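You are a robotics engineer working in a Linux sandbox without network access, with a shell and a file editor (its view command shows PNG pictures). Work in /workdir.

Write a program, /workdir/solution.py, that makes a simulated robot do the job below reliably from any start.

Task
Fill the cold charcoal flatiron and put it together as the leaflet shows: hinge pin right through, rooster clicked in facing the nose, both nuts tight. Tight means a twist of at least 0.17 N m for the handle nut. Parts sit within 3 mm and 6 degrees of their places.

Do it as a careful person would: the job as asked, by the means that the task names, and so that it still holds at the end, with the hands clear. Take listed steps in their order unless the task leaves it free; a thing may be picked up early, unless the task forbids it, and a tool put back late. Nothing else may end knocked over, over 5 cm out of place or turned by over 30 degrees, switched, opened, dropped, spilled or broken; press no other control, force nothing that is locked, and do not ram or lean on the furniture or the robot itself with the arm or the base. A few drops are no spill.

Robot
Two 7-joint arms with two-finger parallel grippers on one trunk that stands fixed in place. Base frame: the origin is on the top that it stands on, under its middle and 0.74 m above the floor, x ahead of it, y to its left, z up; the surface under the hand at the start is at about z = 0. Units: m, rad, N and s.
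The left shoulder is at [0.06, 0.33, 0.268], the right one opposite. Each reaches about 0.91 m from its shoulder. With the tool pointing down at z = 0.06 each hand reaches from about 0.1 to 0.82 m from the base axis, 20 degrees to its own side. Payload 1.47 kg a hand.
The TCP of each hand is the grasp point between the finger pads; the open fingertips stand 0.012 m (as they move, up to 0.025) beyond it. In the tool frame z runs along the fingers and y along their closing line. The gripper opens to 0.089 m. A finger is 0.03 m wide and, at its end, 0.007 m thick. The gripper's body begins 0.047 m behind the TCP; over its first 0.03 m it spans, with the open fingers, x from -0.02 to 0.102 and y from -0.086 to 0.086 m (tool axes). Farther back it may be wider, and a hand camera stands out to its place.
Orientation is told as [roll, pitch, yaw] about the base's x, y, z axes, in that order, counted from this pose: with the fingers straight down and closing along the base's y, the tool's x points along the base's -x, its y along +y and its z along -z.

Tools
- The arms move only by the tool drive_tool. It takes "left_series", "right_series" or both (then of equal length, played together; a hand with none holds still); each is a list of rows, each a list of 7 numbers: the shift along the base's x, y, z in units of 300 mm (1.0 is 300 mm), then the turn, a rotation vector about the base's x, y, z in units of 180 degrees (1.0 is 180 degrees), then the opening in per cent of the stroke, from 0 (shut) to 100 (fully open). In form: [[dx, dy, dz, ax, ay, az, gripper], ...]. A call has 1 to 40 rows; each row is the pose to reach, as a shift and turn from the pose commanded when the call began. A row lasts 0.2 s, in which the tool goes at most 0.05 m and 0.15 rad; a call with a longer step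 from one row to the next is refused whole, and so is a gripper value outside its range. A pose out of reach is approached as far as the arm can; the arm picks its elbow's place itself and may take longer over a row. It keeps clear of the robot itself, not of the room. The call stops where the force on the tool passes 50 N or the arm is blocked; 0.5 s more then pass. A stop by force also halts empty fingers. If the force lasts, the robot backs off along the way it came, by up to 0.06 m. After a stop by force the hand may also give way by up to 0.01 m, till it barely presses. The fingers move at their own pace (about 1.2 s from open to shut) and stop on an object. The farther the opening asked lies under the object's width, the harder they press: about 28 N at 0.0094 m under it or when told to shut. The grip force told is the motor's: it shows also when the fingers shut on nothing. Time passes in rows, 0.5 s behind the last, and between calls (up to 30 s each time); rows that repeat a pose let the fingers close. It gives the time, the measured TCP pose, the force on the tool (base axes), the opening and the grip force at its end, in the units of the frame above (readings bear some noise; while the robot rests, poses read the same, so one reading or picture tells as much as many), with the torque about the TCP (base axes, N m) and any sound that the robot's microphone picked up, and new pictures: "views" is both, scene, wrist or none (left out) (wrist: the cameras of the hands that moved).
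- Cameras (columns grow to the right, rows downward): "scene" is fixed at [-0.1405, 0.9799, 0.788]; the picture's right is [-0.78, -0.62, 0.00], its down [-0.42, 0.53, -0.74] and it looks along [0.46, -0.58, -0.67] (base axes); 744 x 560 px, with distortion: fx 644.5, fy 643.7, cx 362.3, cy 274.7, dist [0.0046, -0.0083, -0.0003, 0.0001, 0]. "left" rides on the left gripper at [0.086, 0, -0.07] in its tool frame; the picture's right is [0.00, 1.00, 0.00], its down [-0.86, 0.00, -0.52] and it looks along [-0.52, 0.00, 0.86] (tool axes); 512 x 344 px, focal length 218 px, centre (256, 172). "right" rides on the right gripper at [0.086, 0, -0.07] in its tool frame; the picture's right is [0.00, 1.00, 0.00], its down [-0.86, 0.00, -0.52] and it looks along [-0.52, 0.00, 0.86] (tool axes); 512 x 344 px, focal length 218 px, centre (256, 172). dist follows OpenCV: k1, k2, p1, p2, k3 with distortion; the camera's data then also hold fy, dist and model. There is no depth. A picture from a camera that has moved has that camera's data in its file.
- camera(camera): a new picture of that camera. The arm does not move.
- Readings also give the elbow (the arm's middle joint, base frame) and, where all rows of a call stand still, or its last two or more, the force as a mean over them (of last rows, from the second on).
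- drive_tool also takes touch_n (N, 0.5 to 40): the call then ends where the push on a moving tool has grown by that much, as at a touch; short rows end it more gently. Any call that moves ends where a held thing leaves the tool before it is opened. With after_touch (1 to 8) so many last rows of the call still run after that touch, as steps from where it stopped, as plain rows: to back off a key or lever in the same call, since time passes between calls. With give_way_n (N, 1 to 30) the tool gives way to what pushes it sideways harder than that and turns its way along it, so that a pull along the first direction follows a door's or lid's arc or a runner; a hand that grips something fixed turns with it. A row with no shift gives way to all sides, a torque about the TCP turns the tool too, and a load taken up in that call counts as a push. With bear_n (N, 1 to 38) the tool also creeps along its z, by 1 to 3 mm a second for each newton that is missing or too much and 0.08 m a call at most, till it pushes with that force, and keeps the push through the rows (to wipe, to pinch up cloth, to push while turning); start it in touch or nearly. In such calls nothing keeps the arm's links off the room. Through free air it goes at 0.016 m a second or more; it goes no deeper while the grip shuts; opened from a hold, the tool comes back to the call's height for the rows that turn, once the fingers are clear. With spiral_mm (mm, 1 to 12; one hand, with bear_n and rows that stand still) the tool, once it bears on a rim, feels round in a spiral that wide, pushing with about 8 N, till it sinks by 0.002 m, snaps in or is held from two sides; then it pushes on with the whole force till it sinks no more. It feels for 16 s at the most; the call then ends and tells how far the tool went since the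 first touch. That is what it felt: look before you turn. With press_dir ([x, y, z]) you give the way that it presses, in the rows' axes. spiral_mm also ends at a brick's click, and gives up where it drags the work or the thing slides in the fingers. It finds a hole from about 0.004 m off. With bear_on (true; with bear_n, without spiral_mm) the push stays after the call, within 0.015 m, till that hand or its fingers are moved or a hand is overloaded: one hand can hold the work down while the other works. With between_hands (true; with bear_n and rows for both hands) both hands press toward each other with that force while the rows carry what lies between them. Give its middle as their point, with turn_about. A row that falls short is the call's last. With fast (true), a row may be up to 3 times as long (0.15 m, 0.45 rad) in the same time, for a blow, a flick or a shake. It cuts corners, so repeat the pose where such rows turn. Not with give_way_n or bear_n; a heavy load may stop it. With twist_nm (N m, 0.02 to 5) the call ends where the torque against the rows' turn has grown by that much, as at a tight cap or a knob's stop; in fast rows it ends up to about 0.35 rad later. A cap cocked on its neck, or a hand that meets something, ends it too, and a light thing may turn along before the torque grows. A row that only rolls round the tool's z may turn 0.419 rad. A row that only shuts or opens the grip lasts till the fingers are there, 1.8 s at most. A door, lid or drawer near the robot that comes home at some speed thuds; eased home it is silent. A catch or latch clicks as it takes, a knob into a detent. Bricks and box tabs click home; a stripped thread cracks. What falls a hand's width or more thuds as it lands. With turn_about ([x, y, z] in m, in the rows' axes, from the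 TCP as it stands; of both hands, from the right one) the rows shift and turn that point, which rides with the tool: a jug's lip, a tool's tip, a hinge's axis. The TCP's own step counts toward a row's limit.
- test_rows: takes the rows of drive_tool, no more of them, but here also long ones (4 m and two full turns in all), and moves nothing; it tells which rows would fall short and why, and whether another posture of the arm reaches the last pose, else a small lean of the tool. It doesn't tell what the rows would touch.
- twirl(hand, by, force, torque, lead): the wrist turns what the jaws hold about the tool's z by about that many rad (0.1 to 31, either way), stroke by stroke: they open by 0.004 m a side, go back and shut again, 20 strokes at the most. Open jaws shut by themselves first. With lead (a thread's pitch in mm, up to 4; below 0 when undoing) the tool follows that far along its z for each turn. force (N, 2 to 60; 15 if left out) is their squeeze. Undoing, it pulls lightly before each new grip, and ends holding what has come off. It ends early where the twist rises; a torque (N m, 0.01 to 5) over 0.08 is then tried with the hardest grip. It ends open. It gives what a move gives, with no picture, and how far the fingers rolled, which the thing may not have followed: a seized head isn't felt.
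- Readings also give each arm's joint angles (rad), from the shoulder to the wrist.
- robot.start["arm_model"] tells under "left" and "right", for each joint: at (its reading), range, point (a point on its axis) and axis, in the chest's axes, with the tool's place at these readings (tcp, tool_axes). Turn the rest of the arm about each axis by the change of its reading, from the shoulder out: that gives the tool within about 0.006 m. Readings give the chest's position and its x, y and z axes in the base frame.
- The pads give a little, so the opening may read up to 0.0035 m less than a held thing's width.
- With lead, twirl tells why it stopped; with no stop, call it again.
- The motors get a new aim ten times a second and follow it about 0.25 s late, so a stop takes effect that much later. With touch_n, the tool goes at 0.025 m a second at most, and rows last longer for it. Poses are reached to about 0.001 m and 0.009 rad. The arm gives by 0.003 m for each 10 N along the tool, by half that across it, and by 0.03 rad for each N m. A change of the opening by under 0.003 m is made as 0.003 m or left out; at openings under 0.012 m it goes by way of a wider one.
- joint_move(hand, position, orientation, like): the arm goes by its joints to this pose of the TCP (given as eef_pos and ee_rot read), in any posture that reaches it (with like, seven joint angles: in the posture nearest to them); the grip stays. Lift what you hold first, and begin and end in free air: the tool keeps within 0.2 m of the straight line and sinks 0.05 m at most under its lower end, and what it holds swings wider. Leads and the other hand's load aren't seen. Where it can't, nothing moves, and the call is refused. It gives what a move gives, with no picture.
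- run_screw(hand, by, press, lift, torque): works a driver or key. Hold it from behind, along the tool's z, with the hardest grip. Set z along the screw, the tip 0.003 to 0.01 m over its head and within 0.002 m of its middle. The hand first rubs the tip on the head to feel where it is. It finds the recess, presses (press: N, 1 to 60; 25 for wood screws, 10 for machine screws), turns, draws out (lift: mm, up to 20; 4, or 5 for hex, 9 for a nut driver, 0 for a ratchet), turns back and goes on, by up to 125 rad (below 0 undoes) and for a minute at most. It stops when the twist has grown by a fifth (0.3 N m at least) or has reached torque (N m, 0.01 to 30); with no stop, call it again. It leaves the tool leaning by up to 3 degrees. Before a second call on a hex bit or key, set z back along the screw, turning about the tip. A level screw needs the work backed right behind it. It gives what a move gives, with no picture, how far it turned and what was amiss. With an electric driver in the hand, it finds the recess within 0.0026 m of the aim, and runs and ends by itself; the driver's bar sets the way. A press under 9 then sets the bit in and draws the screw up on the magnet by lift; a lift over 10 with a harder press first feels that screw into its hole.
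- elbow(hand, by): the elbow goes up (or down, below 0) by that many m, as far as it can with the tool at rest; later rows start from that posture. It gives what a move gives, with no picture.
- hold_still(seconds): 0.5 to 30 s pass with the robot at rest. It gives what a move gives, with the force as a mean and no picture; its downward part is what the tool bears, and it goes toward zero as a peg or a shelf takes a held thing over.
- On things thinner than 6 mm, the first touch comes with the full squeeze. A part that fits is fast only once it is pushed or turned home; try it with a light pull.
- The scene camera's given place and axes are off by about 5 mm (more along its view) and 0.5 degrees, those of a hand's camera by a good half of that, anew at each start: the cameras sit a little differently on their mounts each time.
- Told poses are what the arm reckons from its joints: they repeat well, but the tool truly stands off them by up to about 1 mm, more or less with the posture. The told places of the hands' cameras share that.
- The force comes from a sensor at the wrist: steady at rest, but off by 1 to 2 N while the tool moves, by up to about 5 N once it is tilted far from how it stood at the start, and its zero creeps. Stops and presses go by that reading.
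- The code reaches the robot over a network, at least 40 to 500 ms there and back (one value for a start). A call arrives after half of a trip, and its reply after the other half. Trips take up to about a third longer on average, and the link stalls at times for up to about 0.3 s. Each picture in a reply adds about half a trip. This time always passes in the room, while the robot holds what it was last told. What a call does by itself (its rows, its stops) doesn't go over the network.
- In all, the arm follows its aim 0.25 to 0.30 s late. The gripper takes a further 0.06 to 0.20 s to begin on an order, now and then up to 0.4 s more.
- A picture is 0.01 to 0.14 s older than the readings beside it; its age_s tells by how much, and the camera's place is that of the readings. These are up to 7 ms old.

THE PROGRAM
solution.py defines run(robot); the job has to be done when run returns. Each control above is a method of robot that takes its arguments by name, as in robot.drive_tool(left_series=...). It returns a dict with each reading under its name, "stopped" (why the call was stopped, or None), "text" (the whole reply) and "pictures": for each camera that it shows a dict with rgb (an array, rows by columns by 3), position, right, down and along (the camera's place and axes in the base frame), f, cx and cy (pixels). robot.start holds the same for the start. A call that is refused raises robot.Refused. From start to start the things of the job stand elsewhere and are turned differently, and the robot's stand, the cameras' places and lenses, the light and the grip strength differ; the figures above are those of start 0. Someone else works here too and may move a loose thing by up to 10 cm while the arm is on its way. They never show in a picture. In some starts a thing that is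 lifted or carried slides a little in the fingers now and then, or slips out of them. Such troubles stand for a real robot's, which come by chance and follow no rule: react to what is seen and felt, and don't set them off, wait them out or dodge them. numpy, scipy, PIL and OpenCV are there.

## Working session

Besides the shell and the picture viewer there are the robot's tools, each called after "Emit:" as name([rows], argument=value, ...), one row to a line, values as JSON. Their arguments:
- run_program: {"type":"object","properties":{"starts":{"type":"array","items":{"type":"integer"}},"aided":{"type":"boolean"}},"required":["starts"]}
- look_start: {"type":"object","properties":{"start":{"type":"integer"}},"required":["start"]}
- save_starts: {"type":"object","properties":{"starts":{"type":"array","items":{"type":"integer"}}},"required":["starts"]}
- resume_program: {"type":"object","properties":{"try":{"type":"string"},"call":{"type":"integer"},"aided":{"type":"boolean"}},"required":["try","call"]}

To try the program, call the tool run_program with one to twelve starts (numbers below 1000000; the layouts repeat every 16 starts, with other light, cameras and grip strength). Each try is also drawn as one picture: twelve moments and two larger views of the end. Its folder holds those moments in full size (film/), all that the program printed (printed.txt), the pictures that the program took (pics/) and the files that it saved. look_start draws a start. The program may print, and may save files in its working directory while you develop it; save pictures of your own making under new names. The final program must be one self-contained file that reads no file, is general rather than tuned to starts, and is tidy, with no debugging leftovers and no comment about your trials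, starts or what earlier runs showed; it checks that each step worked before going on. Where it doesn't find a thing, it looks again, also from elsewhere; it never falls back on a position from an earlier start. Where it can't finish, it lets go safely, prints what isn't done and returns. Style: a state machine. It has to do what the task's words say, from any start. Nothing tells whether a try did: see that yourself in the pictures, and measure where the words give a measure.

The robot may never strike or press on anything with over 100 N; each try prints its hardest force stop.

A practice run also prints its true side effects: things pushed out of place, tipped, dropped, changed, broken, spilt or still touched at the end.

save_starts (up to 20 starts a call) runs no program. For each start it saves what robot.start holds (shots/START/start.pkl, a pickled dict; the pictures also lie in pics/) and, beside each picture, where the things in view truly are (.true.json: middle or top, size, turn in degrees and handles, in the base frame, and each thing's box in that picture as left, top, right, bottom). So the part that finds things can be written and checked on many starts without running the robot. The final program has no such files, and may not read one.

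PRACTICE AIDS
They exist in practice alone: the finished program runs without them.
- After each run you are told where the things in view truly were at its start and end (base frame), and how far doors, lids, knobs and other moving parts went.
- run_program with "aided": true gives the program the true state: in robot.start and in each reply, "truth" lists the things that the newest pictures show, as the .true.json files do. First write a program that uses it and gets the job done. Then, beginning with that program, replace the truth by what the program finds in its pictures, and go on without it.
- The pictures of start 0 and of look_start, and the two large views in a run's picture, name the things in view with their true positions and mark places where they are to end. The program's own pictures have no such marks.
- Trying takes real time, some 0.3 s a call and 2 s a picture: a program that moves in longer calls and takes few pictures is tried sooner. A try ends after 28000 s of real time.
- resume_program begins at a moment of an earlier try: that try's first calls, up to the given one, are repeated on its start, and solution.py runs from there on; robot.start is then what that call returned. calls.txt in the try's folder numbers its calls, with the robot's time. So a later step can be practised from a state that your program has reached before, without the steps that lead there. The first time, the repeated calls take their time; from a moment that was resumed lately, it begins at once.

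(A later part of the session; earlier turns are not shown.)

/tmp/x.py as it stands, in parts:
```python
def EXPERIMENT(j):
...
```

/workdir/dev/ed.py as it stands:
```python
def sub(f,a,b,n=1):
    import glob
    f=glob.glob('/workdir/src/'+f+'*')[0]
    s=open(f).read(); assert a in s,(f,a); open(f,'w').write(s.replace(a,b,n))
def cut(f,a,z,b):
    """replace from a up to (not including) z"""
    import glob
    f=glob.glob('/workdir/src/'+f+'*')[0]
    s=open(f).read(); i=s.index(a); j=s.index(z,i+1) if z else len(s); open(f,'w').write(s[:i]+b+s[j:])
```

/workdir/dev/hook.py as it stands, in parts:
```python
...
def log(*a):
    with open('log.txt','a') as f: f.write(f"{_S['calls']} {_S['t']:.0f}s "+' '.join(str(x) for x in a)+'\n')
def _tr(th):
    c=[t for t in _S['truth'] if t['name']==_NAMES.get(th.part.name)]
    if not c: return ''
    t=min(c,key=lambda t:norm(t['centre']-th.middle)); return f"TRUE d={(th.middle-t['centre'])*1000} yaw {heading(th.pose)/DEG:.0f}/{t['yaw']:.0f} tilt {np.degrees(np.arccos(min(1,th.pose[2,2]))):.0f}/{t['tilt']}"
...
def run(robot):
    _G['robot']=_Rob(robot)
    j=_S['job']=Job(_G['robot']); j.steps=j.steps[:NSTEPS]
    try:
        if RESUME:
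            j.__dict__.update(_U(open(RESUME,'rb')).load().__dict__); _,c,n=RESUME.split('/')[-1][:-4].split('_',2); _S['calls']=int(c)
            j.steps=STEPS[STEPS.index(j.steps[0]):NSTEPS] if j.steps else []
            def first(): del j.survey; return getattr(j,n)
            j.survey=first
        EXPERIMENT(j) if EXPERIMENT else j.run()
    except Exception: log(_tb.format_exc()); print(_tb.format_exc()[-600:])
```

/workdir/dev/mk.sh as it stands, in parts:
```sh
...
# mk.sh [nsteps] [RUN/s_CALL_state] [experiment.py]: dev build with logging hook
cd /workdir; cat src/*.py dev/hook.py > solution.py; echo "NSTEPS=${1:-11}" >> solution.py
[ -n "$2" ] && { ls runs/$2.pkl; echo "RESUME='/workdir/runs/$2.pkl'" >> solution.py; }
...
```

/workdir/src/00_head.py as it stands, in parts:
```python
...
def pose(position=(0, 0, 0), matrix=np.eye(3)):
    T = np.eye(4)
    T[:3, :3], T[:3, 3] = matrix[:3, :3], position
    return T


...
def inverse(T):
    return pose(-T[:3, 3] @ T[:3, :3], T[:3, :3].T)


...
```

Emit:
run_program(starts=[16,17,20,21,22,25,29,31], aided=true)

```text
start 16: the program ran to its end; ended at 2019 s after 1189 calls; force stops 0; side effects: none; picture: runs/030_start16/film.png
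truly, at the start (base frame, m): fire grate middle [0.198, 0.595, 0.023], turned -53.0 degrees; charcoal briquette middle [0.301, 0.739, 0.012], turned -30.0 degrees; charcoal briquette middle [0.46, 0.432, 0.021], turned -84.0 degrees; charcoal briquette middle [0.452, 0.631, 0.021], turned 77.0 degrees; hinge pin middle [0.422, 0.145, 0.026], turned -90.0 degrees; heat shield middle [0.417, 0.252, 0.015], turned 110.0 degrees; wooden handle middle [0.377, 0.025, 0.02], turned -90.0 degrees; rooster latch middle [0.496, 0.576, 0.008], turned 14.0 degrees; handle nut middle [0.419, 0.041, 0.016], turned 175.0 degrees; handle nut middle [0.54, -0.014, 0.007], turned -116.0 degrees; charcoal flatiron leaflet middle [0.616, 0.28, 0.133], turned -86.0 degrees; flatiron body middle [0.292, 0.3, 0.05], turned -90.0 degrees; charcoal flatiron work board middle [0.342, 0.3, 0.017], turned -90.0 degrees
truly, at the end (base frame, m): flatiron lid middle [0.293, 0.3, 0.118], turned -90.0 degrees; hinge pin middle [0.287, 0.204, 0.079], turned -90.0 degrees; heat shield middle [0.302, 0.5, 0.015], turned 155.0 degrees; wooden handle middle [0.377, 0.025, 0.02], turned -90.0 degrees; rooster latch middle [0.293, 0.383, 0.087], turned -89.0 degrees; handle nut middle [0.419, 0.041, 0.016], turned 175.0 degrees; handle nut middle [0.54, -0.014, 0.007], turned -116.0 degrees; folded orange pouch middle [0.16, 0.865, 0.009], turned -96.0 degrees; folded green pouch middle [0.26, 0.9, 0.009], turned -86.0 degrees
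truly, parts that move: pink mailer right inner wall turns from 90 (shut) to 0 (open) degrees: 0 at the start, 0 to 0 on the way, 0 at the end; pink mailer right lid wing turns from 90 (shut) to 0 (open) degrees: 0 at the start, 0 to 0 on the way, 0 at the end; pink mailer right back ear turns from 90 (shut) to 0 (open) degrees: 0 at the start, 0 to 0 on the way, 0 at the end
pick: the briquette is not where it was
pick: the fingers did not close on the rooster
pick: the fingers did not close on the rooster
pick: the fingers did not close on the rooster
pick: the fingers did not close on the rooster
insert: the heat shield has left the fingers
insert: the lid is not where it was
find: the body is not where it was
find: the body is not where it was
find: the body is not where it was
find: the body is not where it was
find: the body is not where it was
find: no camera gets near the body
find: no camera gets near the body
find: no camera gets near the body
find: no camera gets near the body
find: no camera gets near the body
not done: heat shield, handle, front nut, rear nut

start 17: the program ran to its end; ended at 813 s after 584 calls; force stops 0; side effects: none; picture: runs/030_start17/film.png
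truly, at the start (base frame, m): fire grate middle [0.125, 0.508, 0.023], turned 124.0 degrees; charcoal briquette middle [0.389, 0.717, 0.012], turned 87.0 degrees; charcoal briquette middle [0.424, 0.485, 0.021], turned 101.0 degrees; charcoal briquette middle [0.26, 0.508, 0.021], turned 0.0 degrees; hinge pin middle [0.372, 0.145, 0.026], turned -90.0 degrees; heat shield middle [0.376, 0.254, 0.015], turned 139.0 degrees; wooden handle middle [0.336, -0.076, 0.02], turned 96.0 degrees; rooster latch middle [0.401, 0.392, 0.017], turned 153.0 degrees; handle nut middle [0.54, 0.048, 0.007], turned 58.0 degrees; handle nut middle [0.488, -0.024, 0.007], turned -156.0 degrees; folded orange pouch middle [0.11, 0.865, 0.009], turned -96.0 degrees; coiled strap middle [0.011, 0.881, 0.009], turned 90.0 degrees; folded green pouch middle [0.21, 0.9, 0.009], turned -86.0 degrees; charcoal flatiron leaflet middle [0.578, 0.321, 0.133], turned -89.0 degrees; flatiron body middle [0.242, 0.299, 0.05], turned -90.0 degrees; pink mailer right inner wall middle [0.06, 1.006, 0.002], turned to 0.0 degrees (shut 90.0, open 0.0)
truly, at the end (base frame, m): flatiron lid middle [0.242, 0.299, 0.118], turned -90.0 degrees; hinge pin middle [0.182, 0.207, 0.015], turned -83.0 degrees; heat shield middle [0.376, 0.254, 0.015], turned 139.0 degrees; wooden handle middle [0.336, -0.077, 0.02], turned 96.0 degrees; handle nut middle [0.54, 0.048, 0.007], turned 58.0 degrees; handle nut middle [0.488, -0.024, 0.007], turned -156.0 degrees; folded green pouch middle [0.21, 0.9, 0.009], turned -86.0 degrees
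truly, parts that move: pink mailer right inner wall turns from 90 (shut) to 0 (open) degrees: 0 at the start, 0 to 0 on the way, 0 at the end; pink mailer right back ear turns from 90 (shut) to 0 (open) degrees: 0 at the start, 0 to 0 on the way, 0 at the end; pink mailer right wall top turns from 90 (shut) to 0 (open) degrees: 0 at the start, 0 to 0 on the way, 0 at the end; pink mailer right lid wing turns from 90 (shut) to 0 (open) degrees: 0 at the start, 0 to 0 on the way, 0 at the end
pick: the briquette is not where it was
insert: the body is not where it was
recover: there is no place to put the hinge pin down
recover: there is no place to put the hinge pin down
recover: there is no place to put the hinge pin down
recover: there is no place to put the hinge pin down
recover: there is no place to put the hinge pin down
recover: there is no place to put the hinge pin down
recover: there is no place to put the hinge pin down
recover: there is no place to put the hinge pin down
recover: there is no place to put the hinge pin down
recover: there is no place to put the hinge pin down
recover: there is no place to put the hinge pin down
not done: hinge pin, rooster, heat shield, handle, front nut, rear nut

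start 20: the program ran to its end; ended at 2086 s after 1097 calls; force stops 0; side effects: none; picture: runs/030_start20/film.png
truly, at the start (base frame, m): fire grate middle [0.143, 0.581, 0.023], turned 23.0 degrees; charcoal briquette middle [0.286, 0.623, 0.021], turned 58.0 degrees; charcoal briquette middle [0.374, 0.517, 0.021], turned 11.0 degrees; charcoal briquette middle [0.469, 0.602, 0.012], turned -25.0 degrees; flatiron lid middle [0.196, 0.003, 0.061], turned 95.0 degrees; hinge pin middle [0.372, 0.145, 0.026], turned -90.0 degrees; heat shield middle [0.372, 0.279, 0.015], turned 20.0 degrees; wooden handle middle [0.34, 0.006, 0.02], turned -54.0 degrees; rooster latch middle [0.165, 0.232, 0.017], turned 92.0 degrees; handle nut middle [0.423, 0.078, 0.016], turned 64.0 degrees; handle nut middle [0.523, 0.01, 0.007], turned -106.0 degrees; charcoal flatiron leaflet middle [0.565, 0.3, 0.133], turned -90.0 degrees; flatiron body middle [0.242, 0.3, 0.05], turned -90.0 degrees; charcoal flatiron work board middle [0.292, 0.3, 0.017], turned -90.0 degrees
truly, at the end (base frame, m): flatiron lid middle [0.242, 0.299, 0.118], turned -90.0 degrees; hinge pin middle [0.237, 0.203, 0.079], turned -89.0 degrees; heat shield middle [0.331, 0.5, 0.015], turned 65.0 degrees; wooden handle middle [0.34, 0.006, 0.02], turned -54.0 degrees; rooster latch middle [0.242, 0.382, 0.087], turned -89.0 degrees; handle nut middle [0.423, 0.078, 0.016], turned 64.0 degrees; handle nut middle [0.523, 0.01, 0.007], turned -106.0 degrees
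truly, parts that move: pink mailer right inner wall turns from 90 (shut) to 0 (open) degrees: 0 at the start, 0 to 0 on the way, 0 at the end
pick: the fingers did not close on the rooster
pick: the fingers did not close on the rooster
insert: the rooster does not go in
insert: the heat shield does not go in
insert: the lid is not where it was
find: the body is not where it was
find: the body is not where it was
find: no camera gets near the body
find: no camera gets near the body
find: no camera gets near the body
find: no camera gets near the body
find: no camera gets near the body
find: no camera gets near the body
find: no camera gets near the body
find: no camera gets near the body
not done: heat shield, handle, front nut, rear nut

start 21: the program ran to its end; ended at 1701 s after 1191 calls; force stops 1, the hardest at 57 N; side effects: none; picture: runs/030_start21/film.png
truly, at the start (base frame, m): fire grate middle [0.23, 0.565, 0.025], turned 58.0 degrees; charcoal briquette middle [0.353, 0.614, 0.021], turned -18.0 degrees; charcoal briquette middle [0.466, 0.465, 0.021], turned 85.0 degrees; charcoal briquette middle [0.204, 0.422, 0.021], turned -143.0 degrees; flatiron lid middle [0.198, -0.052, 0.061], turned 42.0 degrees; hinge pin middle [0.422, 0.095, 0.026], turned -90.0 degrees; heat shield middle [0.441, 0.316, 0.015], turned 4.0 degrees; wooden handle middle [0.441, -0.003, 0.02], turned -38.0 degrees; rooster latch middle [0.272, 0.437, 0.017], turned -10.0 degrees; handle nut middle [0.428, -0.086, 0.016], turned -30.0 degrees; handle nut middle [0.556, -0.107, 0.007], turned 19.0 degrees; coiled strap middle [0.061, 0.831, 0.009], turned 90.0 degrees; charcoal flatiron leaflet middle [0.617, 0.257, 0.133], turned -89.0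 degrees; folded orange pouch middle [0.16, 0.815, 0.009], turned -96.0 degrees; flatiron body middle [0.292, 0.249, 0.05], turned -90.0 degrees; charcoal flatiron work board middle [0.342, 0.25, 0.017], turned -90.0 degrees
truly, at the end (base frame, m): flatiron lid middle [0.291, 0.249, 0.118], turned -91.0 degrees; hinge pin middle [0.285, 0.154, 0.079], turned -91.0 degrees; heat shield middle [0.422, 0.489, 0.015], turned 94.0 degrees; wooden handle middle [0.441, -0.003, 0.02], turned -37.0 degrees; rooster latch middle [0.292, 0.332, 0.087], turned -91.0 degrees; handle nut middle [0.428, -0.086, 0.016], turned -30.0 degrees; handle nut middle [0.556, -0.107, 0.007], turned 19.0 degrees; folded orange pouch middle [0.16, 0.815, 0.009], turned -96.0 degrees; coiled strap middle [0.061, 0.831, 0.009], turned 90.0 degrees; pink mailer right inner wall middle [0.11, 0.956, 0.002], turned to 0.0 degrees (shut 90.0, open 0.0)
truly, parts that move: pink mailer right inner wall turns from 90 (shut) to 0 (open) degrees: 0 at the start, 0 to 0 on the way, 0 at the end; pink mailer right lid wing turns from 90 (shut) to 0 (open) degrees: 0 at the start, 0 to 0 on the way, 0 at the end
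insert: the lid is not where it was
find: the body is not where it was
find: the body is not where it was
find: the body is not where it was
find: the body is not where it was
find: the body is not where it was
find: no camera gets near the body
find: no camera gets near the body
find: no camera gets near the body
find: no camera gets near the body
find: no camera gets near the body
find: no camera gets near the body
not done: heat shield, handle, front nut, rear nut

start 22: the program ran to its end; ended at 997 s after 642 calls; force stops 0; side effects: none; picture: runs/030_start22/film.png
truly, at the start (base frame, m): fire grate middle [0.21, 0.502, 0.027], turned 42.0 degrees; charcoal briquette middle [0.381, 0.629, 0.021], turned 57.0 degrees; charcoal briquette middle [0.252, 0.655, 0.021], turned -105.0 degrees; charcoal briquette middle [0.415, 0.482, 0.021], turned -35.0 degrees; flatiron lid middle [0.218, -0.026, 0.061], turned -102.0 degrees; hinge pin middle [0.372, 0.145, 0.026], turned -90.0 degrees; heat shield middle [0.409, 0.268, 0.015], turned 85.0 degrees; wooden handle middle [0.541, 0.008, 0.011], turned -163.0 degrees; rooster latch middle [0.161, 0.289, 0.017], turned 50.0 degrees; handle nut middle [0.415, 0.067, 0.016], turned -108.0 degrees; handle nut middle [0.402, 0.012, 0.016], turned -80.0 degrees; flatiron body middle [0.242, 0.299, 0.05], turned -90.0 degrees; charcoal flatiron leaflet middle [0.577, 0.382, 0.133], turned -90.0 degrees; charcoal flatiron work board middle [0.292, 0.3, 0.017], turned -90.0 degrees
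truly, at the end (base frame, m): flatiron lid middle [0.241, 0.3, 0.118], turned -91.0 degrees; hinge pin middle [0.234, 0.204, 0.079], turned -91.0 degrees; heat shield middle [0.409, 0.268, 0.015], turned 85.0 degrees; wooden handle middle [0.541, 0.008, 0.011], turned -163.0 degrees; rooster latch middle [0.161, 0.289, 0.017], turned 50.0 degrees; handle nut middle [0.415, 0.067, 0.016], turned -108.0 degrees; handle nut middle [0.402, 0.012, 0.016], turned -80.0 degrees; folded orange pouch middle [0.11, 0.865, 0.009], turned -96.0 degrees; coiled strap middle [0.011, 0.881, 0.009], turned 90.0 degrees
truly, parts that move: pink mailer right inner wall turns from 90 (shut) to 0 (open) degrees: 0 at the start, 0 to 0 on the way, 0 at the end
find: the rooster cannot be grasped where it lies
find: the rooster cannot be grasped where it lies
find: the rooster cannot be grasped where it lies
find: the rooster cannot be grasped where it lies
find: the rooster cannot be grasped where it lies
find: the rooster cannot be grasped where it lies
find: the rooster cannot be grasped where it lies
find: the rooster cannot be grasped where it lies
find: the rooster cannot be grasped where it lies
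find: the rooster cannot be grasped where it lies
find: the rooster cannot be grasped where it lies
find: the rooster cannot be grasped where it lies
not done: rooster, heat shield, handle, front nut, rear nut

start 25: the program ran to its end; ended at 1894 s after 1301 calls; force stops 0; side effects: none; picture: runs/030_start25/film.png
truly, at the start (base frame, m): fire grate middle [0.242, 0.612, 0.024], turned 168.0 degrees; charcoal briquette middle [0.463, 0.534, 0.021], turned 27.0 degrees; charcoal briquette middle [0.181, 0.33, 0.012], turned -178.0 degrees; charcoal briquette middle [0.183, 0.487, 0.017], turned -91.0 degrees; flatiron lid middle [0.27, 0.005, 0.061], turned -106.0 degrees; hinge pin middle [0.422, 0.145, 0.026], turned -90.0 degrees; heat shield middle [0.443, 0.289, 0.015], turned -114.0 degrees; wooden handle middle [0.424, -0.087, 0.016], turned 0.0 degrees; rooster latch middle [0.386, 0.697, 0.01], turned -7.0 degrees; handle nut middle [0.556, 0.024, 0.007], turned 71.0 degrees; handle nut middle [0.421, -0.024, 0.016], turned -166.0 degrees; coiled strap middle [0.061, 0.881, 0.009], turned 90.0 degrees; folded orange pouch middle [0.16, 0.865, 0.009], turned -96.0 degrees; flatiron body middle [0.292, 0.299, 0.05], turned -90.0 degrees; charcoal flatiron work board middle [0.342, 0.3, 0.017], turned -90.0 degrees; charcoal flatiron leaflet middle [0.615, 0.3, 0.133], turned -90.0 degrees
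truly, at the end (base frame, m): flatiron lid middle [0.292, 0.297, 0.118], turned -90.0 degrees; heat shield middle [0.443, 0.288, 0.015], turned -114.0 degrees; wooden handle middle [0.424, -0.088, 0.016], turned 0.0 degrees; rooster latch middle [0.417, 0.418, 0.044], turned 55.0 degrees; handle nut middle [0.556, 0.024, 0.007], turned 71.0 degrees; handle nut middle [0.421, -0.025, 0.016], turned -166.0 degrees; folded green pouch middle [0.26, 0.9, 0.009], turned -86.0 degrees; charcoal flatiron leaflet middle [0.615, 0.3, 0.133], turned -90.0 degrees; folded orange pouch middle [0.16, 0.865, 0.009], turned -96.0 degrees; charcoal flatiron work board middle [0.342, 0.299, 0.017], turned -90.0 degrees; flatiron body middle [0.292, 0.297, 0.05], turned -90.0 degrees
truly, parts that move: pink mailer right inner wall turns from 90 (shut) to 0 (open) degrees: 0 at the start, 0 to 0 on the way, 0 at the end; pink mailer right lid wing turns from 90 (shut) to 0 (open) degrees: 0 at the start, 0 to 0 on the way, 0 at the end; pink mailer right wall top turns from 90 (shut) to 0 (open) degrees: 0 at the start, 0 to 0 on the way, 0 at the end
insert: the rooster does not go in
insert: the rooster does not go in
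insert: the rooster does not go in
find: no loose rooster is to be seen
find: no loose rooster is to be seen
find: no loose rooster is to be seen
find: no loose rooster is to be seen
find: no loose rooster is to be seen
find: no loose rooster is to be seen
t, 1)
             ~~~~~~~~~~~~~^^^^^^^^^^^^^^^^^^^^^^^^^
  File "solution.py", line 1381, in views_of
    views.append(arm.look())
                 ~~~~~~~~^^
  File "solution.py", line 1957, in f
    try: r=o(s,*a,**k)
           ~^^^^^^^^^^
  File "solution.py", line 1100, in look
    return View(self.robot.camera(camera=self.hand)["pictures"][self.hand], self)
                ~~~~~~~~~~~~~~~~~^^^^^^^^^^^^^^^^^^
  File "solution.py", line 1943, in f
    if _S['calls']>MAXCALLS: raise RuntimeError('watchdog')
                             ^^^^^^^^^^^^^^^^^^^^^^^^^^^^^^
RuntimeError: watchdog

start 29: the program ran to its end; ended at 355 s after 218 calls; force stops 0; side effects: none; picture: runs/030_start29/film.png
truly, at the start (base frame, m): fire grate middle [0.255, 0.539, 0.027], turned -173.0 degrees; charcoal briquette middle [0.35, 0.681, 0.019], turned 45.0 degrees; charcoal briquette middle [0.422, 0.577, 0.021], turned 160.0 degrees; charcoal briquette middle [0.124, 0.452, 0.012], turned -34.0 degrees; hinge pin middle [0.372, 0.145, 0.026], turned -90.0 degrees; heat shield middle [0.378, 0.239, 0.015], turned 13.0 degrees; wooden handle middle [0.349, -0.068, 0.02], turned 159.0 degrees; rooster latch middle [0.441, 0.472, 0.011], turned -119.0 degrees; handle nut middle [0.481, 0.011, 0.007], turned 97.0 degrees; handle nut middle [0.412, 0.002, 0.016], turned -78.0 degrees; folded orange pouch middle [0.11, 0.865, 0.009], turned -96.0 degrees; coiled strap middle [0.01, 0.881, 0.009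], turned 90.0 degrees; folded green pouch middle [0.21, 0.9, 0.009], turned -86.0 degrees; charcoal flatiron leaflet middle [0.578, 0.307, 0.133], turned -89.0 degrees; flatiron body middle [0.242, 0.3, 0.05], turned -90.0 degrees; charcoal flatiron work board middle [0.292, 0.3, 0.017], turned -90.0 degrees
truly, at the end (base frame, m): fire grate middle [0.242, 0.295, 0.039], turned -90.0 degrees; charcoal briquette middle [0.35, 0.681, 0.019], turned 46.0 degrees; charcoal briquette middle [0.242, 0.312, 0.043], turned -90.0 degrees; charcoal briquette middle [0.124, 0.452, 0.012], turned -34.0 degrees; flatiron lid middle [0.189, -0.007, 0.061], turned 77.0 degrees; heat shield middle [0.378, 0.239, 0.015], turned 13.0 degrees; wooden handle middle [0.349, -0.068, 0.02], turned 159.0 degrees; rooster latch middle [0.441, 0.472, 0.011], turned -119.0 degrees; handle nut middle [0.481, 0.011, 0.007], turned 97.0 degrees; handle nut middle [0.412, 0.002, 0.016], turned -78.0 degrees
truly, parts that move: pink mailer right inner wall turns from 90 (shut) to 0 (open) degrees: 0 at the start, 0 to 0 on the way, 0 at the end
insert: the arm cannot get there (it found no way there; nothing moved)
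recover: there is no place to put the briquette down
recover: there is no place to put the briquette down
recover: there is no place to put the briquette down
recover: there is no place to put the briquette down
recover: there is no place to put the briquette down
recover: there is no place to put the briquette down
recover: there is no place to put the briquette down
recover: there is no place to put the briquette down
recover: there is no place to put the briquette down
recover: there is no place to put the briquette down
recover: there is no place to put the briquette down
not done: middle briquette, rear briquette, lid, hinge pin, rooster, heat shield, handle, front nut, rear nut

start 31: the program ran to its end; ended at 810 s after 548 calls; force stops 0; side effects: none; picture: runs/030_start31/film.png
truly, at the start (base frame, m): fire grate middle [0.317, 0.222, 0.027], turned 2.0 degrees; charcoal briquette middle [0.187, 0.295, 0.018], turned -104.0 degrees; charcoal briquette middle [0.463, 0.275, 0.021], turned 67.0 degrees; charcoal briquette middle [0.458, 0.2, 0.021], turned -12.0 degrees; flatiron lid middle [0.151, -0.068, 0.052], turned -86.0 degrees; hinge pin middle [0.422, -0.105, 0.026], turned -90.0 degrees; heat shield middle [0.427, 0.05, 0.015], turned -90.0 degrees; wooden handle middle [0.595, -0.291, 0.011], turned -16.0 degrees; rooster latch middle [0.394, 0.453, 0.008], turned -94.0 degrees; handle nut middle [0.457, -0.149, 0.016], turned 26.0 degrees; handle nut middle [0.491, -0.226, 0.011], turned 41.0 degrees; flatiron body middle [0.292, 0.049, 0.05], turned -90.0 degrees; charcoal flatiron work board middle [0.342, 0.05, 0.017], turned -90.0 degrees; charcoal flatiron leaflet middle [0.626, 0.041, 0.133], turned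 -89.0 degrees
truly, at the end (base frame, m): flatiron lid middle [0.293, 0.05, 0.118], turned -90.0 degrees; hinge pin middle [0.231, -0.042, 0.015], turned -85.0 degrees; heat shield middle [0.427, 0.05, 0.015], turned -90.0 degrees; wooden handle middle [0.595, -0.291, 0.011], turned -16.0 degrees; rooster latch middle [0.394, 0.453, 0.008], turned -94.0 degrees; handle nut middle [0.457, -0.149, 0.016], turned 26.0 degrees; handle nut middle [0.491, -0.226, 0.011], turned 39.0 degrees; folded orange pouch middle [0.16, 0.615, 0.009], turned -96.0 degrees; coiled strap middle [0.061, 0.631, 0.009], turned 90.0 degrees; folded green pouch middle [0.26, 0.65, 0.009], turned -86.0 degrees; pink mailer right inner wall middle [0.11, 0.756, 0.002], turned to 0.0 degrees (shut 90.0, open 0.0); pink mailer right outer wall middle [0.11, 0.823, 0.002], turned to -0.0 degrees (shut 90.0, open 0.0); pink mailer right back ear middle [0.196, 0.833, 0.002], turned to 0.0 degrees (shut 90.0, open 0.0); pink mailer right lid wing middle [0.283, 0.843, 0.002], turned to 0.0 degrees (shut 90.0, open 0.0); pink mailer middle [0.11, 0.95, 0.002], turned -90.0 degrees; pink mailer back wall middle [0.197, 0.95, 0.002], turned to -0.0 degrees (shut 90.0, open 0.0)
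truly, parts that move: pink mailer right inner wall turns from 90 (shut) to 0 (open) degrees: 0 at the start, 0 to 0 on the way, 0 at the end; pink mailer right outer wall turns from 90 (shut) to 0 (open) degrees: -0 at the start, -0 to -0 on the way, -0 at the end; pink mailer right wall top turns from 90 (shut) to 0 (open) degrees: 0 at the start, 0 to 0 on the way, 0 at the end; pink mailer right back ear turns from 90 (shut) to 0 (open) degrees: 0 at the start, 0 to 0 on the way, 0 at the end; pink mailer right lid wing turns from 90 (shut) to 0 (open) degrees: 0 at the start, 0 to 0 on the way, 0 at the end; pink mailer back wall turns from 90 (shut) to 0 (open) degrees: -0 at the start, -0 to -0 on the way, -0 at the end
pick: the grate is not where it was
insert: the hinge pin does not go in
recover: there is no place to put the hinge pin down
recover: there is no place to put the hinge pin down
recover: there is no place to put the hinge pin down
recover: there is no place to put the hinge pin down
recover: there is no place to put the hinge pin down
recover: there is no place to put the hinge pin down
recover: there is no place to put the hinge pin down
recover: there is no place to put the hinge pin down
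recover: there is no place to put the hinge pin down
recover: there is no place to put the hinge pin down
recover: there is no place to put the hinge pin down
not done: hinge pin, rooster, heat shield, handle, front nut, rear nut
```

```bash
cd /workdir && cat > dev/L <<'E'
#!/bin/bash
# L run from_call to_call : log excerpt
awk -v a=$2 -v b=$3 '$1>=a && $1<=b' /workdir/runs/$1/log.txt | grep -v "RELEASE\|CHECK\|RECOVER" | sed 's/^\([0-9]*\) [0-9]*s */\1 /; s/cpu [0-9]*//; s/drive_tool stopped in row [0-9]* (\(left\|right\) hand): //; s/  */ /g; s/\. /  /g; s/  */ /g; s/-0 /0 /g' | cut -c1-170
E
chmod +x dev/L; for s in 16 17 20 21 22 25 29 31; do echo == $s; grep -E "TROUBLE| IN (hinge|rooster \(|heat)|passed|force on" runs/030_start$s/log.txt | grep -v "no clear way\|no camera\|no place\|cannot be grasped\|no way there" | sed 's/^\([0-9]*\) [0-9]*s */\1 /' | cut -c1-140 | head -9; done; grep -h "FITTED.*briq" runs/030*/log.txt | sed 's/.*FITTED //; s/TRUE.*//; s/briquette \[[^]]*\]//' | tr -s ' ' | tr '\n' ';'
```

```text
== 16
153 TROUBLE pick the briquette is not where it was [0.07, 0.07]
465 IN hinge pin (0, -52, 0) calls 3 [-0.   0.4 -0.3][-0.2  0.1  0. ] F [ 1.   0.  -1.6]
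497 TROUBLE pick the fingers did not close on the rooster [0.52, 0.53]
518 TROUBLE pick the fingers did not close on the rooster [0.61, 0.61]
539 TROUBLE pick the fingers did not close on the rooster [0.53, 0.54]
560 TROUBLE pick the fingers did not close on the rooster [0.61, 0.62]
658 IN rooster (0, 0, 26) calls 7 [-0.8  0.   1.9][0.  0.2 0.1] F [ 0.9  0.6 -0.8]
703 TROUBLE travel the heat shield has left the fingers [0.7, 0.7]
730 IN heat shield (0, 0, 86) calls 2 [-0.2 -0.3 49.4][ 0.4  0.1 -0. ] F [ 1.   0.9 -1.8]
== 17
135 TROUBLE pick the briquette is not where it was [0.02, 0.04]
577 TROUBLE see_guide the body is not where it was [0.14, 0.26]
== 20
337 IN hinge pin (0, -52, 0) calls 2 [-0.3  0.2 -0.8][-0.4  0.2  0.4] F [-2.9  0.2  0.7]
369 TROUBLE pick the fingers did not close on the rooster [0.47, 0.47]
390 TROUBLE pick the fingers did not close on the rooster [0.48, 0.48]
530 TROUBLE feel_in the rooster does not go in [0.8, 0.81]
603 IN rooster (0, 0, 26) calls 2 [-0.4  0.1  1.3][0.2 0.  0.3] F [ 2.8  1.3 -0.9]
654 IN heat shield (0, 0, 86) calls 2 [ 0.2  0.4 49.6][0.1 0.2 0.3] F [ 0.3 -0.3 -0.9]
739 TROUBLE feel_in the heat shield does not go in [0.61, 0.62]
786 IN heat shield (0, 0, 86) calls 3 [-2.2  0.  32. ][-0.1 -0.2  0.1] F [ 0.6 -0.5 -0.7]
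788 TROUBLE see_guide the lid is not where it was [0.05, 0.16]
== 21
461 IN hinge pin (0, -52, 0) calls 47 [ 1.8 -1.2  1.5][0.1 0.  0. ] F [ 0.2  0.  -0.5]
573 IN rooster (0, 0, 26) calls 10 [-1.4 -0.4  2.3][ 0.3  0.4 -0.2] F [0.3 1.7 2.6]
649 TROUBLE see_guide the lid is not where it was [0.06, 0.27]
693 TROUBLE see_guide the body is not where it was [0.07, 0.21]
729 drive_tool stopped in row 5 (left hand): the force on the tool passed its limit at 57 N (the readings are from after the stop); the comm
729 TROUBLE travel the arm was stopped on its way [0.07, 0.08]
734 TROUBLE see_guide the body is not where it was [0.06, 0.07]
789 TROUBLE see_guide the body is not where it was [0.02, 0.03]
847 TROUBLE see_guide the body is not where it was [0.03, 0.07]
== 22
421 IN hinge pin (0, -52, 0) calls 3 [ 0.  0. -0.][0.1 0.1 0. ] F [0.3 1.9 0.8]
524 TROUBLE travel the arm was stopped on its way [0.09, 0.17]
543 TROUBLE travel the arm was stopped on its way [0.35, 0.35]
594 TROUBLE travel the arm was stopped on its way [0.35, 0.35]
635 TROUBLE travel the arm was stopped on its way [0.36, 0.36]
== 25
457 IN hinge pin (0, -52, 0) calls 3 [-0.7  0.6  0.8][0.1 0.1 0.1] F [-0.3  0.6  0.5]
620 TROUBLE feel_in the rooster does not go in [0.31, 0.44]
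708 TROUBLE feel_in the rooster does not go in [0.76, 0.76]
796 TROUBLE feel_in the rooster does not go in [0.75, 0.76]
902 TROUBLE find no loose rooster is to be seen [0.12, 0.06]
974 TROUBLE find no loose rooster is to be seen [0.07, 0.08]
1046 TROUBLE find no loose rooster is to be seen [0.14, 0.11]
1118 TROUBLE find no loose rooster is to be seen [0.05, 0.06]
1190 TROUBLE find no loose rooster is to be seen [0.05, 0.04]
== 29
== 31
109 TROUBLE pick the grate is not where it was [0.02, 0.07]
541 TROUBLE feel_in the hinge pin does not go in [0.55, 0.55]
front [-2.9 0.1 -0.1][ 0. 0. -0.8] ;front [-0.3 -0.2 -0. ][-0. 0. -0.3] ;middle [-1.5 -0.4 -0.1][ 0. 0. -0.2] ;rear [-5.3 -1.7 -0.1][ 0. 0.1 -1.3] ;rear [-0.2 -1. -0. ][0. 0. 0.1] ;front [-1.1 0.9 -0. ][-0. 0. -1.2] ;middle [2.1 0.1 0. ][ 0. -0. 1.6] ;middle [2.1 0.2 0. ][0. 0. 1.6] ;middle [ 2.1 0.2 -0. ][0. 0. 1.7] ;middle [ 2.1 0.2 -0. ][0. 0. 1.7] ;middle [2.1 0.2 0. ][0. 0. 1.6] ;middle [2.1 0.2 0. ][0. 0. 1.7] ;middle [ 2.1 0.2 -0. ][0. 0. 1.6] ;middle [ 2. 0.1 -0. ][0. 0. 1.6] ;middle [ 2.1 0.1 -0. ][0. 0. 1.6] ;middle [ 0.2 0.8 -0. ][-0. 0. -0.1] ;rear [ 0.7 -0. -0. ][ 0. -0.1 1.3] ;front [-0.4 -1.4 -0.1][-0. -0. -1.] ;middle [-0.8 -0.4 -0.1][ 0. -0. -0.6] ;rear [-1. -0. -0.1][0. 0. 0.6] ;front [-2.5 3.8 -0.1][-0. 0. 3.1] ;front [ 0.6 -0.9 -0. ][0. 0. 0.2] ;middle [-0.2 0.3 -0. ][0. 0. 1.2] ;rear [-5.8 0.1 -0.1][ 0. -0.1 0.1] ;rear [ 1.1 0.1 -0. ][ 0. 0. -0.6] ;front [-4.5 -4.1 -0.1][-0. -0. 2.7] ;front [-1.3 -1. -0.1][-0. 0. -0.1] ;front [-0.7 -0.3 -0.1][-0. -0. 0.1] ;middle [ 0.4 0.2 -0.1][-0. 0. 0.3] ;rear [ 1.5 -1.4 -0.1][0. 0. 0.4] ;rear [ 1. 0.3 -0.1][ 0. 0.1 -0. ] ;front [-0.7 -0.4 -0.1][ 0. 0. -3.4] ;front [-0.2 -0.6 -0.1][ 0. 0. -0.8] ;middle [-0.8 -0.5 -0. ][ 0. -0. 1.2] ;rear [-2. -0.2 -0.1][0. 0. 0.2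] ;rear [-0.2 -0.9 -0.1][0. 0. 0.] ;front [-1.1 -1.4 -0.1][-0. 0. 2.2] ;front [-0.1 -0. -0.1][-0. 0. 0.3] ;front [-0.1 -1.7 -0.1][-0. 0. -0.9] ;front [-0.2 -0.6 -0.1][0. 0. 0.] ;middle [ 0.8 -0.3 -0.1][0. 0. 0.6] ;rear [-2. -0.5 -0.2][-0. 0. 0.8] ;rear [-0. -1.7 -0.1][0. 0. 0.1] ;rear [-1.4 -0.2 -0.2][-0. 0. 0.] ;
```

```bash
cd /workdir && dev/L 030_start16 690 740; echo; dev/L 030_start21 640 650; dev/L 030_start21 720 730;  grep "passed" runs/030_start21/log.txt | cut -c170-; echo; dev/L 030_start20 645 680; dev/L 030_start20 775 790
```

```text
695 v127 in_place True [0.76, 0.76] [-0.1 0 0 ][0 0 0.] TRUE d=[ 0.2 0.3 -0.7] yaw 110/110 tilt 0/0
700 v128 load [0.7, 0.7] [0.6 0.2 0 ][ 0.1 0 -0.1] w 0.05 TRUE d=[ 0.6 -0.1 0 ] yaw 110/110 tilt 0/0
700 INSERT heat shield 
702 drive_tool heard: thud; stopped in row 8 (left hand): the held thing left the tool; the commanded pose is now the measured one F [1.2, 0.8, -1.3] z 0.2201 w 0.032
703 TROUBLE travel the heat shield has left the fingers [0.7, 0.7]
703 FIND heat shield 
711 v130 in_place True [0.73, 0.73] [0 0 0.][0 0 -0.] TRUE d=[-0.4 0.5 -0.4] yaw 110/110 tilt 0/0
711 v130 inspect heat shield True 0.73 [413.6 252.5 14.6] TRUE d=[-0.4 0.5 -0.4] yaw 110/110 tilt 0/0
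711 plan left heat shield 1.3+0.1 open 72,72 lean 0 
711 PICK heat shield 
716 v131 in_place True [0.74, 0.74] [ 0.4 -0.4 -0.1][ 0.1 0 0 ] TRUE d=[ 0 0.1 -0.5] yaw -70/110 tilt 0/0
721 v132 load [0.72, 0.72] [0 -0.2 0 ][0 0.1 0 ] w 0.05 TRUE d=[ 0.4 0 -0.3] yaw -70/110 tilt 0/0
721 INSERT heat shield 
725 v133 load [0.41, 0.7] [-0.2 0.1 5.8][-0.1 -0.2 -0.1] w 0.05 TRUE d=[ 0.5 0.3 -0.4] yaw -90/90 tilt 0/0
725 v133 guide [0.49, 0.49] [0 0 -0.][ 0 0 -0.] TRUE d=[ 0.1 0.4 -0.7] yaw -90/-90 tilt 0/0
728 v134 load [0.69, 0.69] [ 0 -0.1 0 ][0 0 0.] w 0.05 TRUE d=[-0.1 -0.7 0.1] yaw -90/90 tilt 0/0
728 v134 guide [0.56, 0.55] [0 0 -0.][ 0 0 -0.] TRUE d=[ 0.2 0.4 -0.6] yaw -90/-90 tilt 0/0
730 IN heat shield (0, 0, 86) calls 2 [-0.2 -0.3 49.4][ 0.4 0.1 0 ] F [ 1 0.9 -1.8]
732 v135 load [0.67, 0.67] [0 0 0.][0 0 0.] w 0.05 TRUE d=[ 0.4 -0.4 0.2] yaw -90/90 tilt 1/0
732 v135 guide [0.55, 0.6] [ 0.4 0.5 0 ][ 0 0 -0.] TRUE d=[ 0.6 0 -0.5] yaw -90/-90 tilt 0/0
735 v136 load [0.67, 0.66] [0 0 0.][-0.1 0 0 ] w 0.05 TRUE d=[0 0.2 -0.2] yaw -90/90 tilt 0/0
735 v136 guide [0.31, 0.4] [ 2.3 -0.5 0 ][0 0 -0.3] TRUE d=[ 0.2 -2.3 -0.1] yaw -90/-90 tilt 0/0
738 v137 load [0.65, 0.66] [0 0 0.][0 0 -0.] w 0.05 TRUE d=[ 0.6 0.2 -0.3] yaw -90/90 tilt 0/0
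738 TROUBLE see_guide the lid is not where it was [0.17, 0.25]
739 LAY_DOWN heat shield 

643 v114 load [0.68, 0.69] [0 0 0.][ 0 0 -0.] w 0.05 TRUE d=[0.1 0.4 0.3] yaw -90/-90 tilt 0/0
643 v114 guide [0.35, 0.54] [-2.1 0.3 0 ][0 0 0.1] TRUE d=[0.8 3.3 0.2] yaw -90/-91 tilt 0/0
646 v115 load [0.69, 0.69] [ 0 0 0.][0 0 0.] w 0.05 TRUE d=[-0.1 -0.3 -0.5] yaw -90/-90 tilt 0/0
646 v115 guide [0.2, 0.45] [-3.9 0.7 0 ][0 0 0.5] TRUE d=[1.6 7.9 2.1] yaw -90/-91 tilt 0/0
649 v116 load [0.7, 0.7] [-0.1 0 0 ][0 0 0.] w 0.05 TRUE d=[ 0.2 -0.3 -0.2] yaw -90/-90 tilt 0/0
649 TROUBLE see_guide the lid is not where it was [0.06, 0.27]
650 LAY_DOWN heat shield 
729 the force on the tool passed its limit at 57 N (the readings are from after the stop); the commanded pose is now the mea F [0.1, -0.4, 1.6] z 0.1844 w 0.0891
729 TROUBLE travel the arm was stopped on its way [0.07, 0.08]
he mea F [0.1, -0.4, 1.6] z 0.1844 w 0.0891

645 v105 load [0.73, 0.74] [ 0.4 0.1 0 ][0 0 0.1] w 0.0501 TRUE d=[-0.4 0.2 -0.1] yaw -160/20 tilt 0/0
645 INSERT heat shield 
649 v106 load [0.71, 0.7] [-0.1 -0.2 0 ][ 0 0 -0.] w 0.0501 TRUE d=[-0.1 0.2 -0.2] yaw -90/90 tilt 0/0
649 v106 guide [0.61, 0.62] [0 0 -0.][0 0 -0.] TRUE d=[-0.3 0.9 -0.7] yaw -90/-90 tilt 1/0
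652 v107 load [0.69, 0.68] [0 0 0.][ 0 0 -0.] w 0.0501 TRUE d=[-0.4 -0.4 0 ] yaw -90/90 tilt 0/0
652 v107 guide [0.63, 0.64] [0 0 -0.][0 0 -0.] TRUE d=[-0.3 0.9 -0.7] yaw -90/-90 tilt 2/0
654 IN heat shield (0, 0, 86) calls 2 [ 0.2 0.4 49.6][0.1 0.2 0.3] F [ 0.3 -0.3 -0.9]
656 v108 load [0.67, 0.67] [0 0 0.][ 0 -0.1 0 ] w 0.0501 TRUE d=[-0.8 -0.1 0.1] yaw -90/90 tilt 0/0
656 v108 guide [0.64, 0.65] [0 0.1 0 ][ 0 0 -0.] TRUE d=[-0.2 0.9 -0.8] yaw -90/-90 tilt 3/0
659 v109 load [0.66, 0.67] [0 0 0.][ 0 0 -0.] w 0.0501 TRUE d=[ 0.1 0.2 0 ] yaw -90/90 tilt 0/0
659 v109 guide [0.61, 0.62] [0 0.1 0 ][0 0 -0.] TRUE d=[-0.1 0.9 -1 ] yaw -90/-90 tilt 6/0
661 touch F [0.1, -0.4, 0.1] z 0.1193 w 0.0501
665 touch F [0.7, -0.3, -0.2] z 0.1193 w 0.0501
669 touch F [0.0, -0.4, 0.1] z 0.1196 w 0.0501
673 touch F [0.3, -0.6, 0.3] z 0.1192 w 0.0501
677 touch F [0.4, 0.0, -0.3] z 0.1193 w 0.0501
775 v115 load [0.69, 0.69] [-0.1 0 0 ][ 0 0 -0.] w 0.0501 TRUE d=[-0.5 0.1 0.4] yaw -90/-90 tilt 0/1
775 v115 guide [0.54, 0.56] [ 0 0.1 0 ][ 0 0 -0.] TRUE d=[ 0 0.9 -3.2] yaw -90/-90 tilt 18/0
778 v116 load [0.68, 0.69] [0 0 0.][ 0 0 -0.] w 0.0501 TRUE d=[-0.4 -0.8 -0.4] yaw -90/-90 tilt 0/0
778 v116 guide [0.58, 0.58] [ 0 0 -0.][0 0 0.] TRUE d=[ 0 1 -7.7] yaw -90/-90 tilt 30/0
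781 v117 load [0.64, 0.65] [0.1 0 0 ][0 -0.1 0 ] w 0.0501 TRUE d=[-0.5 0 -0.2] yaw -90/-90 tilt 0/0
781 v117 guide [0.5, 0.45] [ 0 0 -0.][ 0 0 -0.] TRUE d=[ 0.2 1.3 -19.1] yaw -90/-90 tilt 50/0
782 touch F [0.5, -1.0, -1.1] z 0.159 w 0.0501
785 touch F [0.4, -0.8, -0.7] z 0.1551 w 0.0501
786 IN heat shield (0, 0, 86) calls 3 [-2.2 0 32 ][-0.1 -0.2 0.1] F [ 0.6 -0.5 -0.7]
788 v118 load [0.67, 0.68] [ 0.1 0 0 ][0 -0.1 0 ] w 0.0501 TRUE d=[-0.1 0.5 -0.2] yaw -90/-90 tilt 0/0
788 TROUBLE see_guide the lid is not where it was [0.05, 0.16]
789 LAY_DOWN heat shield 
```

```bash
cd /workdir && cat > /tmp/e.py <<'E'
exec(open('/workdir/dev/ed.py').read())
sub('00','''    return pose(-T[:3, 3] @ T[:3, :3], T[:3, :3].T)''','''    return np.linalg.inv(T)''')
s=open('dev/hook.py').read().replace("def _tr(th):","_print=print\ndef print(*a): log('PRINT',*a); (EXPERIMENT or str(a[0]).startswith(('not done','the iron is','Trace'))) and _print(*a)\ndef _tr(th):").replace("print(_tb.format_exc()[-600:])","_print(_tb.format_exc()[-300:])"); open('dev/hook.py','w').write(s)
E
python /tmp/e.py; n=$(grep -m2 DRAG runs/030_start17/log.txt | tail -1 | cut -d' ' -f1); dev/L 030_start17 $n $((n+24)); echo; dev/L 030_start16 486 600 | grep -v "in_place\|FIND\|PICK"; grep -E "^(496|517|538|559) " runs/030_start16/calls.txt; echo;  dev/L 030_start20 358 420 | grep -v "in_place\|FIND\|PICK"; echo; dev/L 030_start22 435 445; echo; dev/L 030_start29 195 215 | head -12
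```

```text
248 v51 guide [0.75, 0.75] [0 0 0.][ 0 0 0.] TRUE d=[ 0.1 1 -0.5] yaw -90/-90 tilt 0/0
248 v51 FITTED middle briquette [0.62, 0.63, 0.63] [2.1 0.2 0 ][0 0 1.6] TRUE d=[0.3 0.5 0 ] yaw 2/92 tilt 0/0
248 DRAG middle briquette 
254 v52 in_place True [0.65, 0.65] [-0.3 -0.1 0 ][ 0 0 0.1] TRUE d=[0 0.4 0 ] yaw 2/92 tilt 0/0
256 drive_tool left hand OOR: row 5 (row 5: the arm would meet the robot's body; short by 0.003 m and 0.0 rad) F [0.2, -0.1, 0.2] z 0.0817 w 0.0355
258 drive_tool left hand OOR: row 2 (row 2: the arm would meet the robot's body; short by 0.004 m and 0.035 rad) F [0.1, 0.0, 0.0] z 0.0817 w 0.0355
270 v54 guide [0.76, 0.76] [ 0.1 0 0 ][ 0 0 -0.] TRUE d=[ 0.1 0.9 -0.5] yaw -90/-90 tilt 0/0
270 v54 FITTED middle briquette [0.61, 0.61, 0.64] [ 2.1 0.2 0 ][0 0 1.7] TRUE d=[0.3 0.3 0 ] yaw 2/92 tilt 0/0
270 DRAG middle briquette 

488 v96 inspect rooster True 0.53 [495.5 576.5 8.1] TRUE d=[-0.5 0.5 0.1] yaw 13/14 tilt 98/98
488 plan left None 0.8+0.5 open 83,83 lean 30 [293 585.1 18.4]
497 TROUBLE pick the fingers did not close on the rooster [0.52, 0.53]
509 v99 inspect rooster True 0.52 [498.9 570.2 8 ] TRUE d=[-0.1 0.2 0 ] yaw 15/16 tilt 98/98
509 plan left None 1.1+0.6 open 83,83 lean 30 [292.1 617.3 18.4]
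518 TROUBLE pick the fingers did not close on the rooster [0.61, 0.61]
530 v102 inspect rooster True 0.53 [501.8 565.3 8 ] TRUE d=[-0.2 0.3 0 ] yaw 17/18 tilt 98/98
530 plan left None 0.8+0.6 open 76,83 lean 30 [292.3 577 18.4]
539 TROUBLE pick the fingers did not close on the rooster [0.53, 0.54]
551 v105 inspect rooster True 0.6 [504.8 559.7 8 ] TRUE d=[-0.2 -0.3 0 ] yaw 21/21 tilt 98/98
551 plan left None 1.0+0.6 open 71,83 lean 30 [338.1 491.2 18.4]
560 TROUBLE pick the fingers did not close on the rooster [0.61, 0.62]
572 v108 inspect rooster True 0.6 [511 553.7 8.1] TRUE d=[0 -0.3 0.1] yaw 24/24 tilt 98/98
572 plan left None 0.8+0.3 open 46,58 lean 15 [332.9 495.9 18.4]
583 v110 load [0.55, 0.56] [-0.3 0.3 0.2][ 0.2 -0.3 0.2] w 0.0367 TRUE d=[ 0.6 -0.6 -0.1] yaw 24/24 tilt 98/98
583 LAY_DOWN rooster 
586 touch F [1.2, 0.3, -0.7] z 0.0381 w 0.0367
600 v112 inspect rooster True 0.52 [341.4 500.4 17 ] TRUE d=[0.4 0.4 0 ] yaw 114/114 tilt 98/98
600 plan left rooster in its block 0.6+1.2 open 58,58 lean 36 
496 864.4 s drive_tool
517 907.1 s drive_tool
538 950.7 s drive_tool
559 996.8 s drive_tool

360 v73 inspect rooster True 0.44 [165.6 232.5 17 ] TRUE d=[ 0.6 0.5 0 ] yaw 91/92 tilt 98/98
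360 plan left None 2.2+1.7 open 40,40 lean 19 [324.9 532.7 18.4]
369 TROUBLE pick the fingers did not close on the rooster [0.47, 0.47]
381 v76 inspect rooster True 0.43 [165.9 234.1 16.9] TRUE d=[ 0.9 0.1 -0.1] yaw 92/92 tilt 98/98
381 plan left None 2.4+2.2 open 33,28 lean 26 [204.1 26.4 18.1]
390 TROUBLE pick the fingers did not close on the rooster [0.48, 0.48]
402 v79 inspect rooster True 0.46 [166.2 234.5 16.7] TRUE d=[ 1.2 0.5 -0.3] yaw 94/93 tilt 98/98
402 plan left None 2.3+3.5 open 28,24 lean 23 [203.9 -13.8 18.1]
413 v81 load [0.5, 0.51] [ 0.2 -0.2 0 ][ 0 0.2 0 ] w 0.0175 TRUE d=[ 0.8 -0.5 -0.6] yaw 93/93 tilt 98/98
413 LAY_DOWN rooster 
416 touch F [0.2, 0.1, 0.1] z 0.0426 w 0.0175

444 v85 in_place True [0.46, 0.46] [0 0 0.][0 0 -0.] TRUE d=[0.7 0.2 0.3] yaw 51/50 tilt 96/98
444 v85 inspect rooster True 0.46 [161.7 289.2 17.3] TRUE d=[0.7 0.2 0.3] yaw 51/50 tilt 96/98
444 TROUBLE plan the rooster cannot be grasped where it lies [0.46, 0.46]
445 FIND rooster 

197 v42 in_place True [0.5, 0.5] [0 0 -0.][ 0 0 -0.] TRUE d=[ 0.1 -0.8 -0.2] yaw 56/-34 tilt 0/60
197 v42 inspect briquette True 0.5 [124.1 451.2 11.8] TRUE d=[ 0.1 -0.8 -0.2] yaw 56/-34 tilt 0/60
197 plan left middle briquette 2.3+2.4 open 76,60 lean 60 
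197 PICK middle briquette 
203 v43 in_place True [0.53, 0.54] [0 0.3 0 ][0 0 0.7] TRUE d=[ 0 -0.4 -0.2] yaw -124/-34 tilt 60/60
208 v44 load [0.51, 0.64] [ 1.3 0 -1 ][ 0 -5.3 0 ] w 0.054 TRUE d=[0 0.5 1.5] yaw -124/-34 tilt 55/60
208 INSERT middle briquette 
209 rows short , 23, 24, 25, 26, 27, 28, 29, 30 (row 22: the arm would meet the robot's body; short by 0.003 m and 0.035 rad; another posture of the arm reaches the last 
210 REFUSED joint_move it found no way there; nothing moved
210 TROUBLE travel the arm cannot get there (it found no way there; nothing moved) [0.51, 0.64]
210 TROUBLE recover there is no place to put the briquette down [0.51, 0.64]
210 FINISH middle briquette 
```

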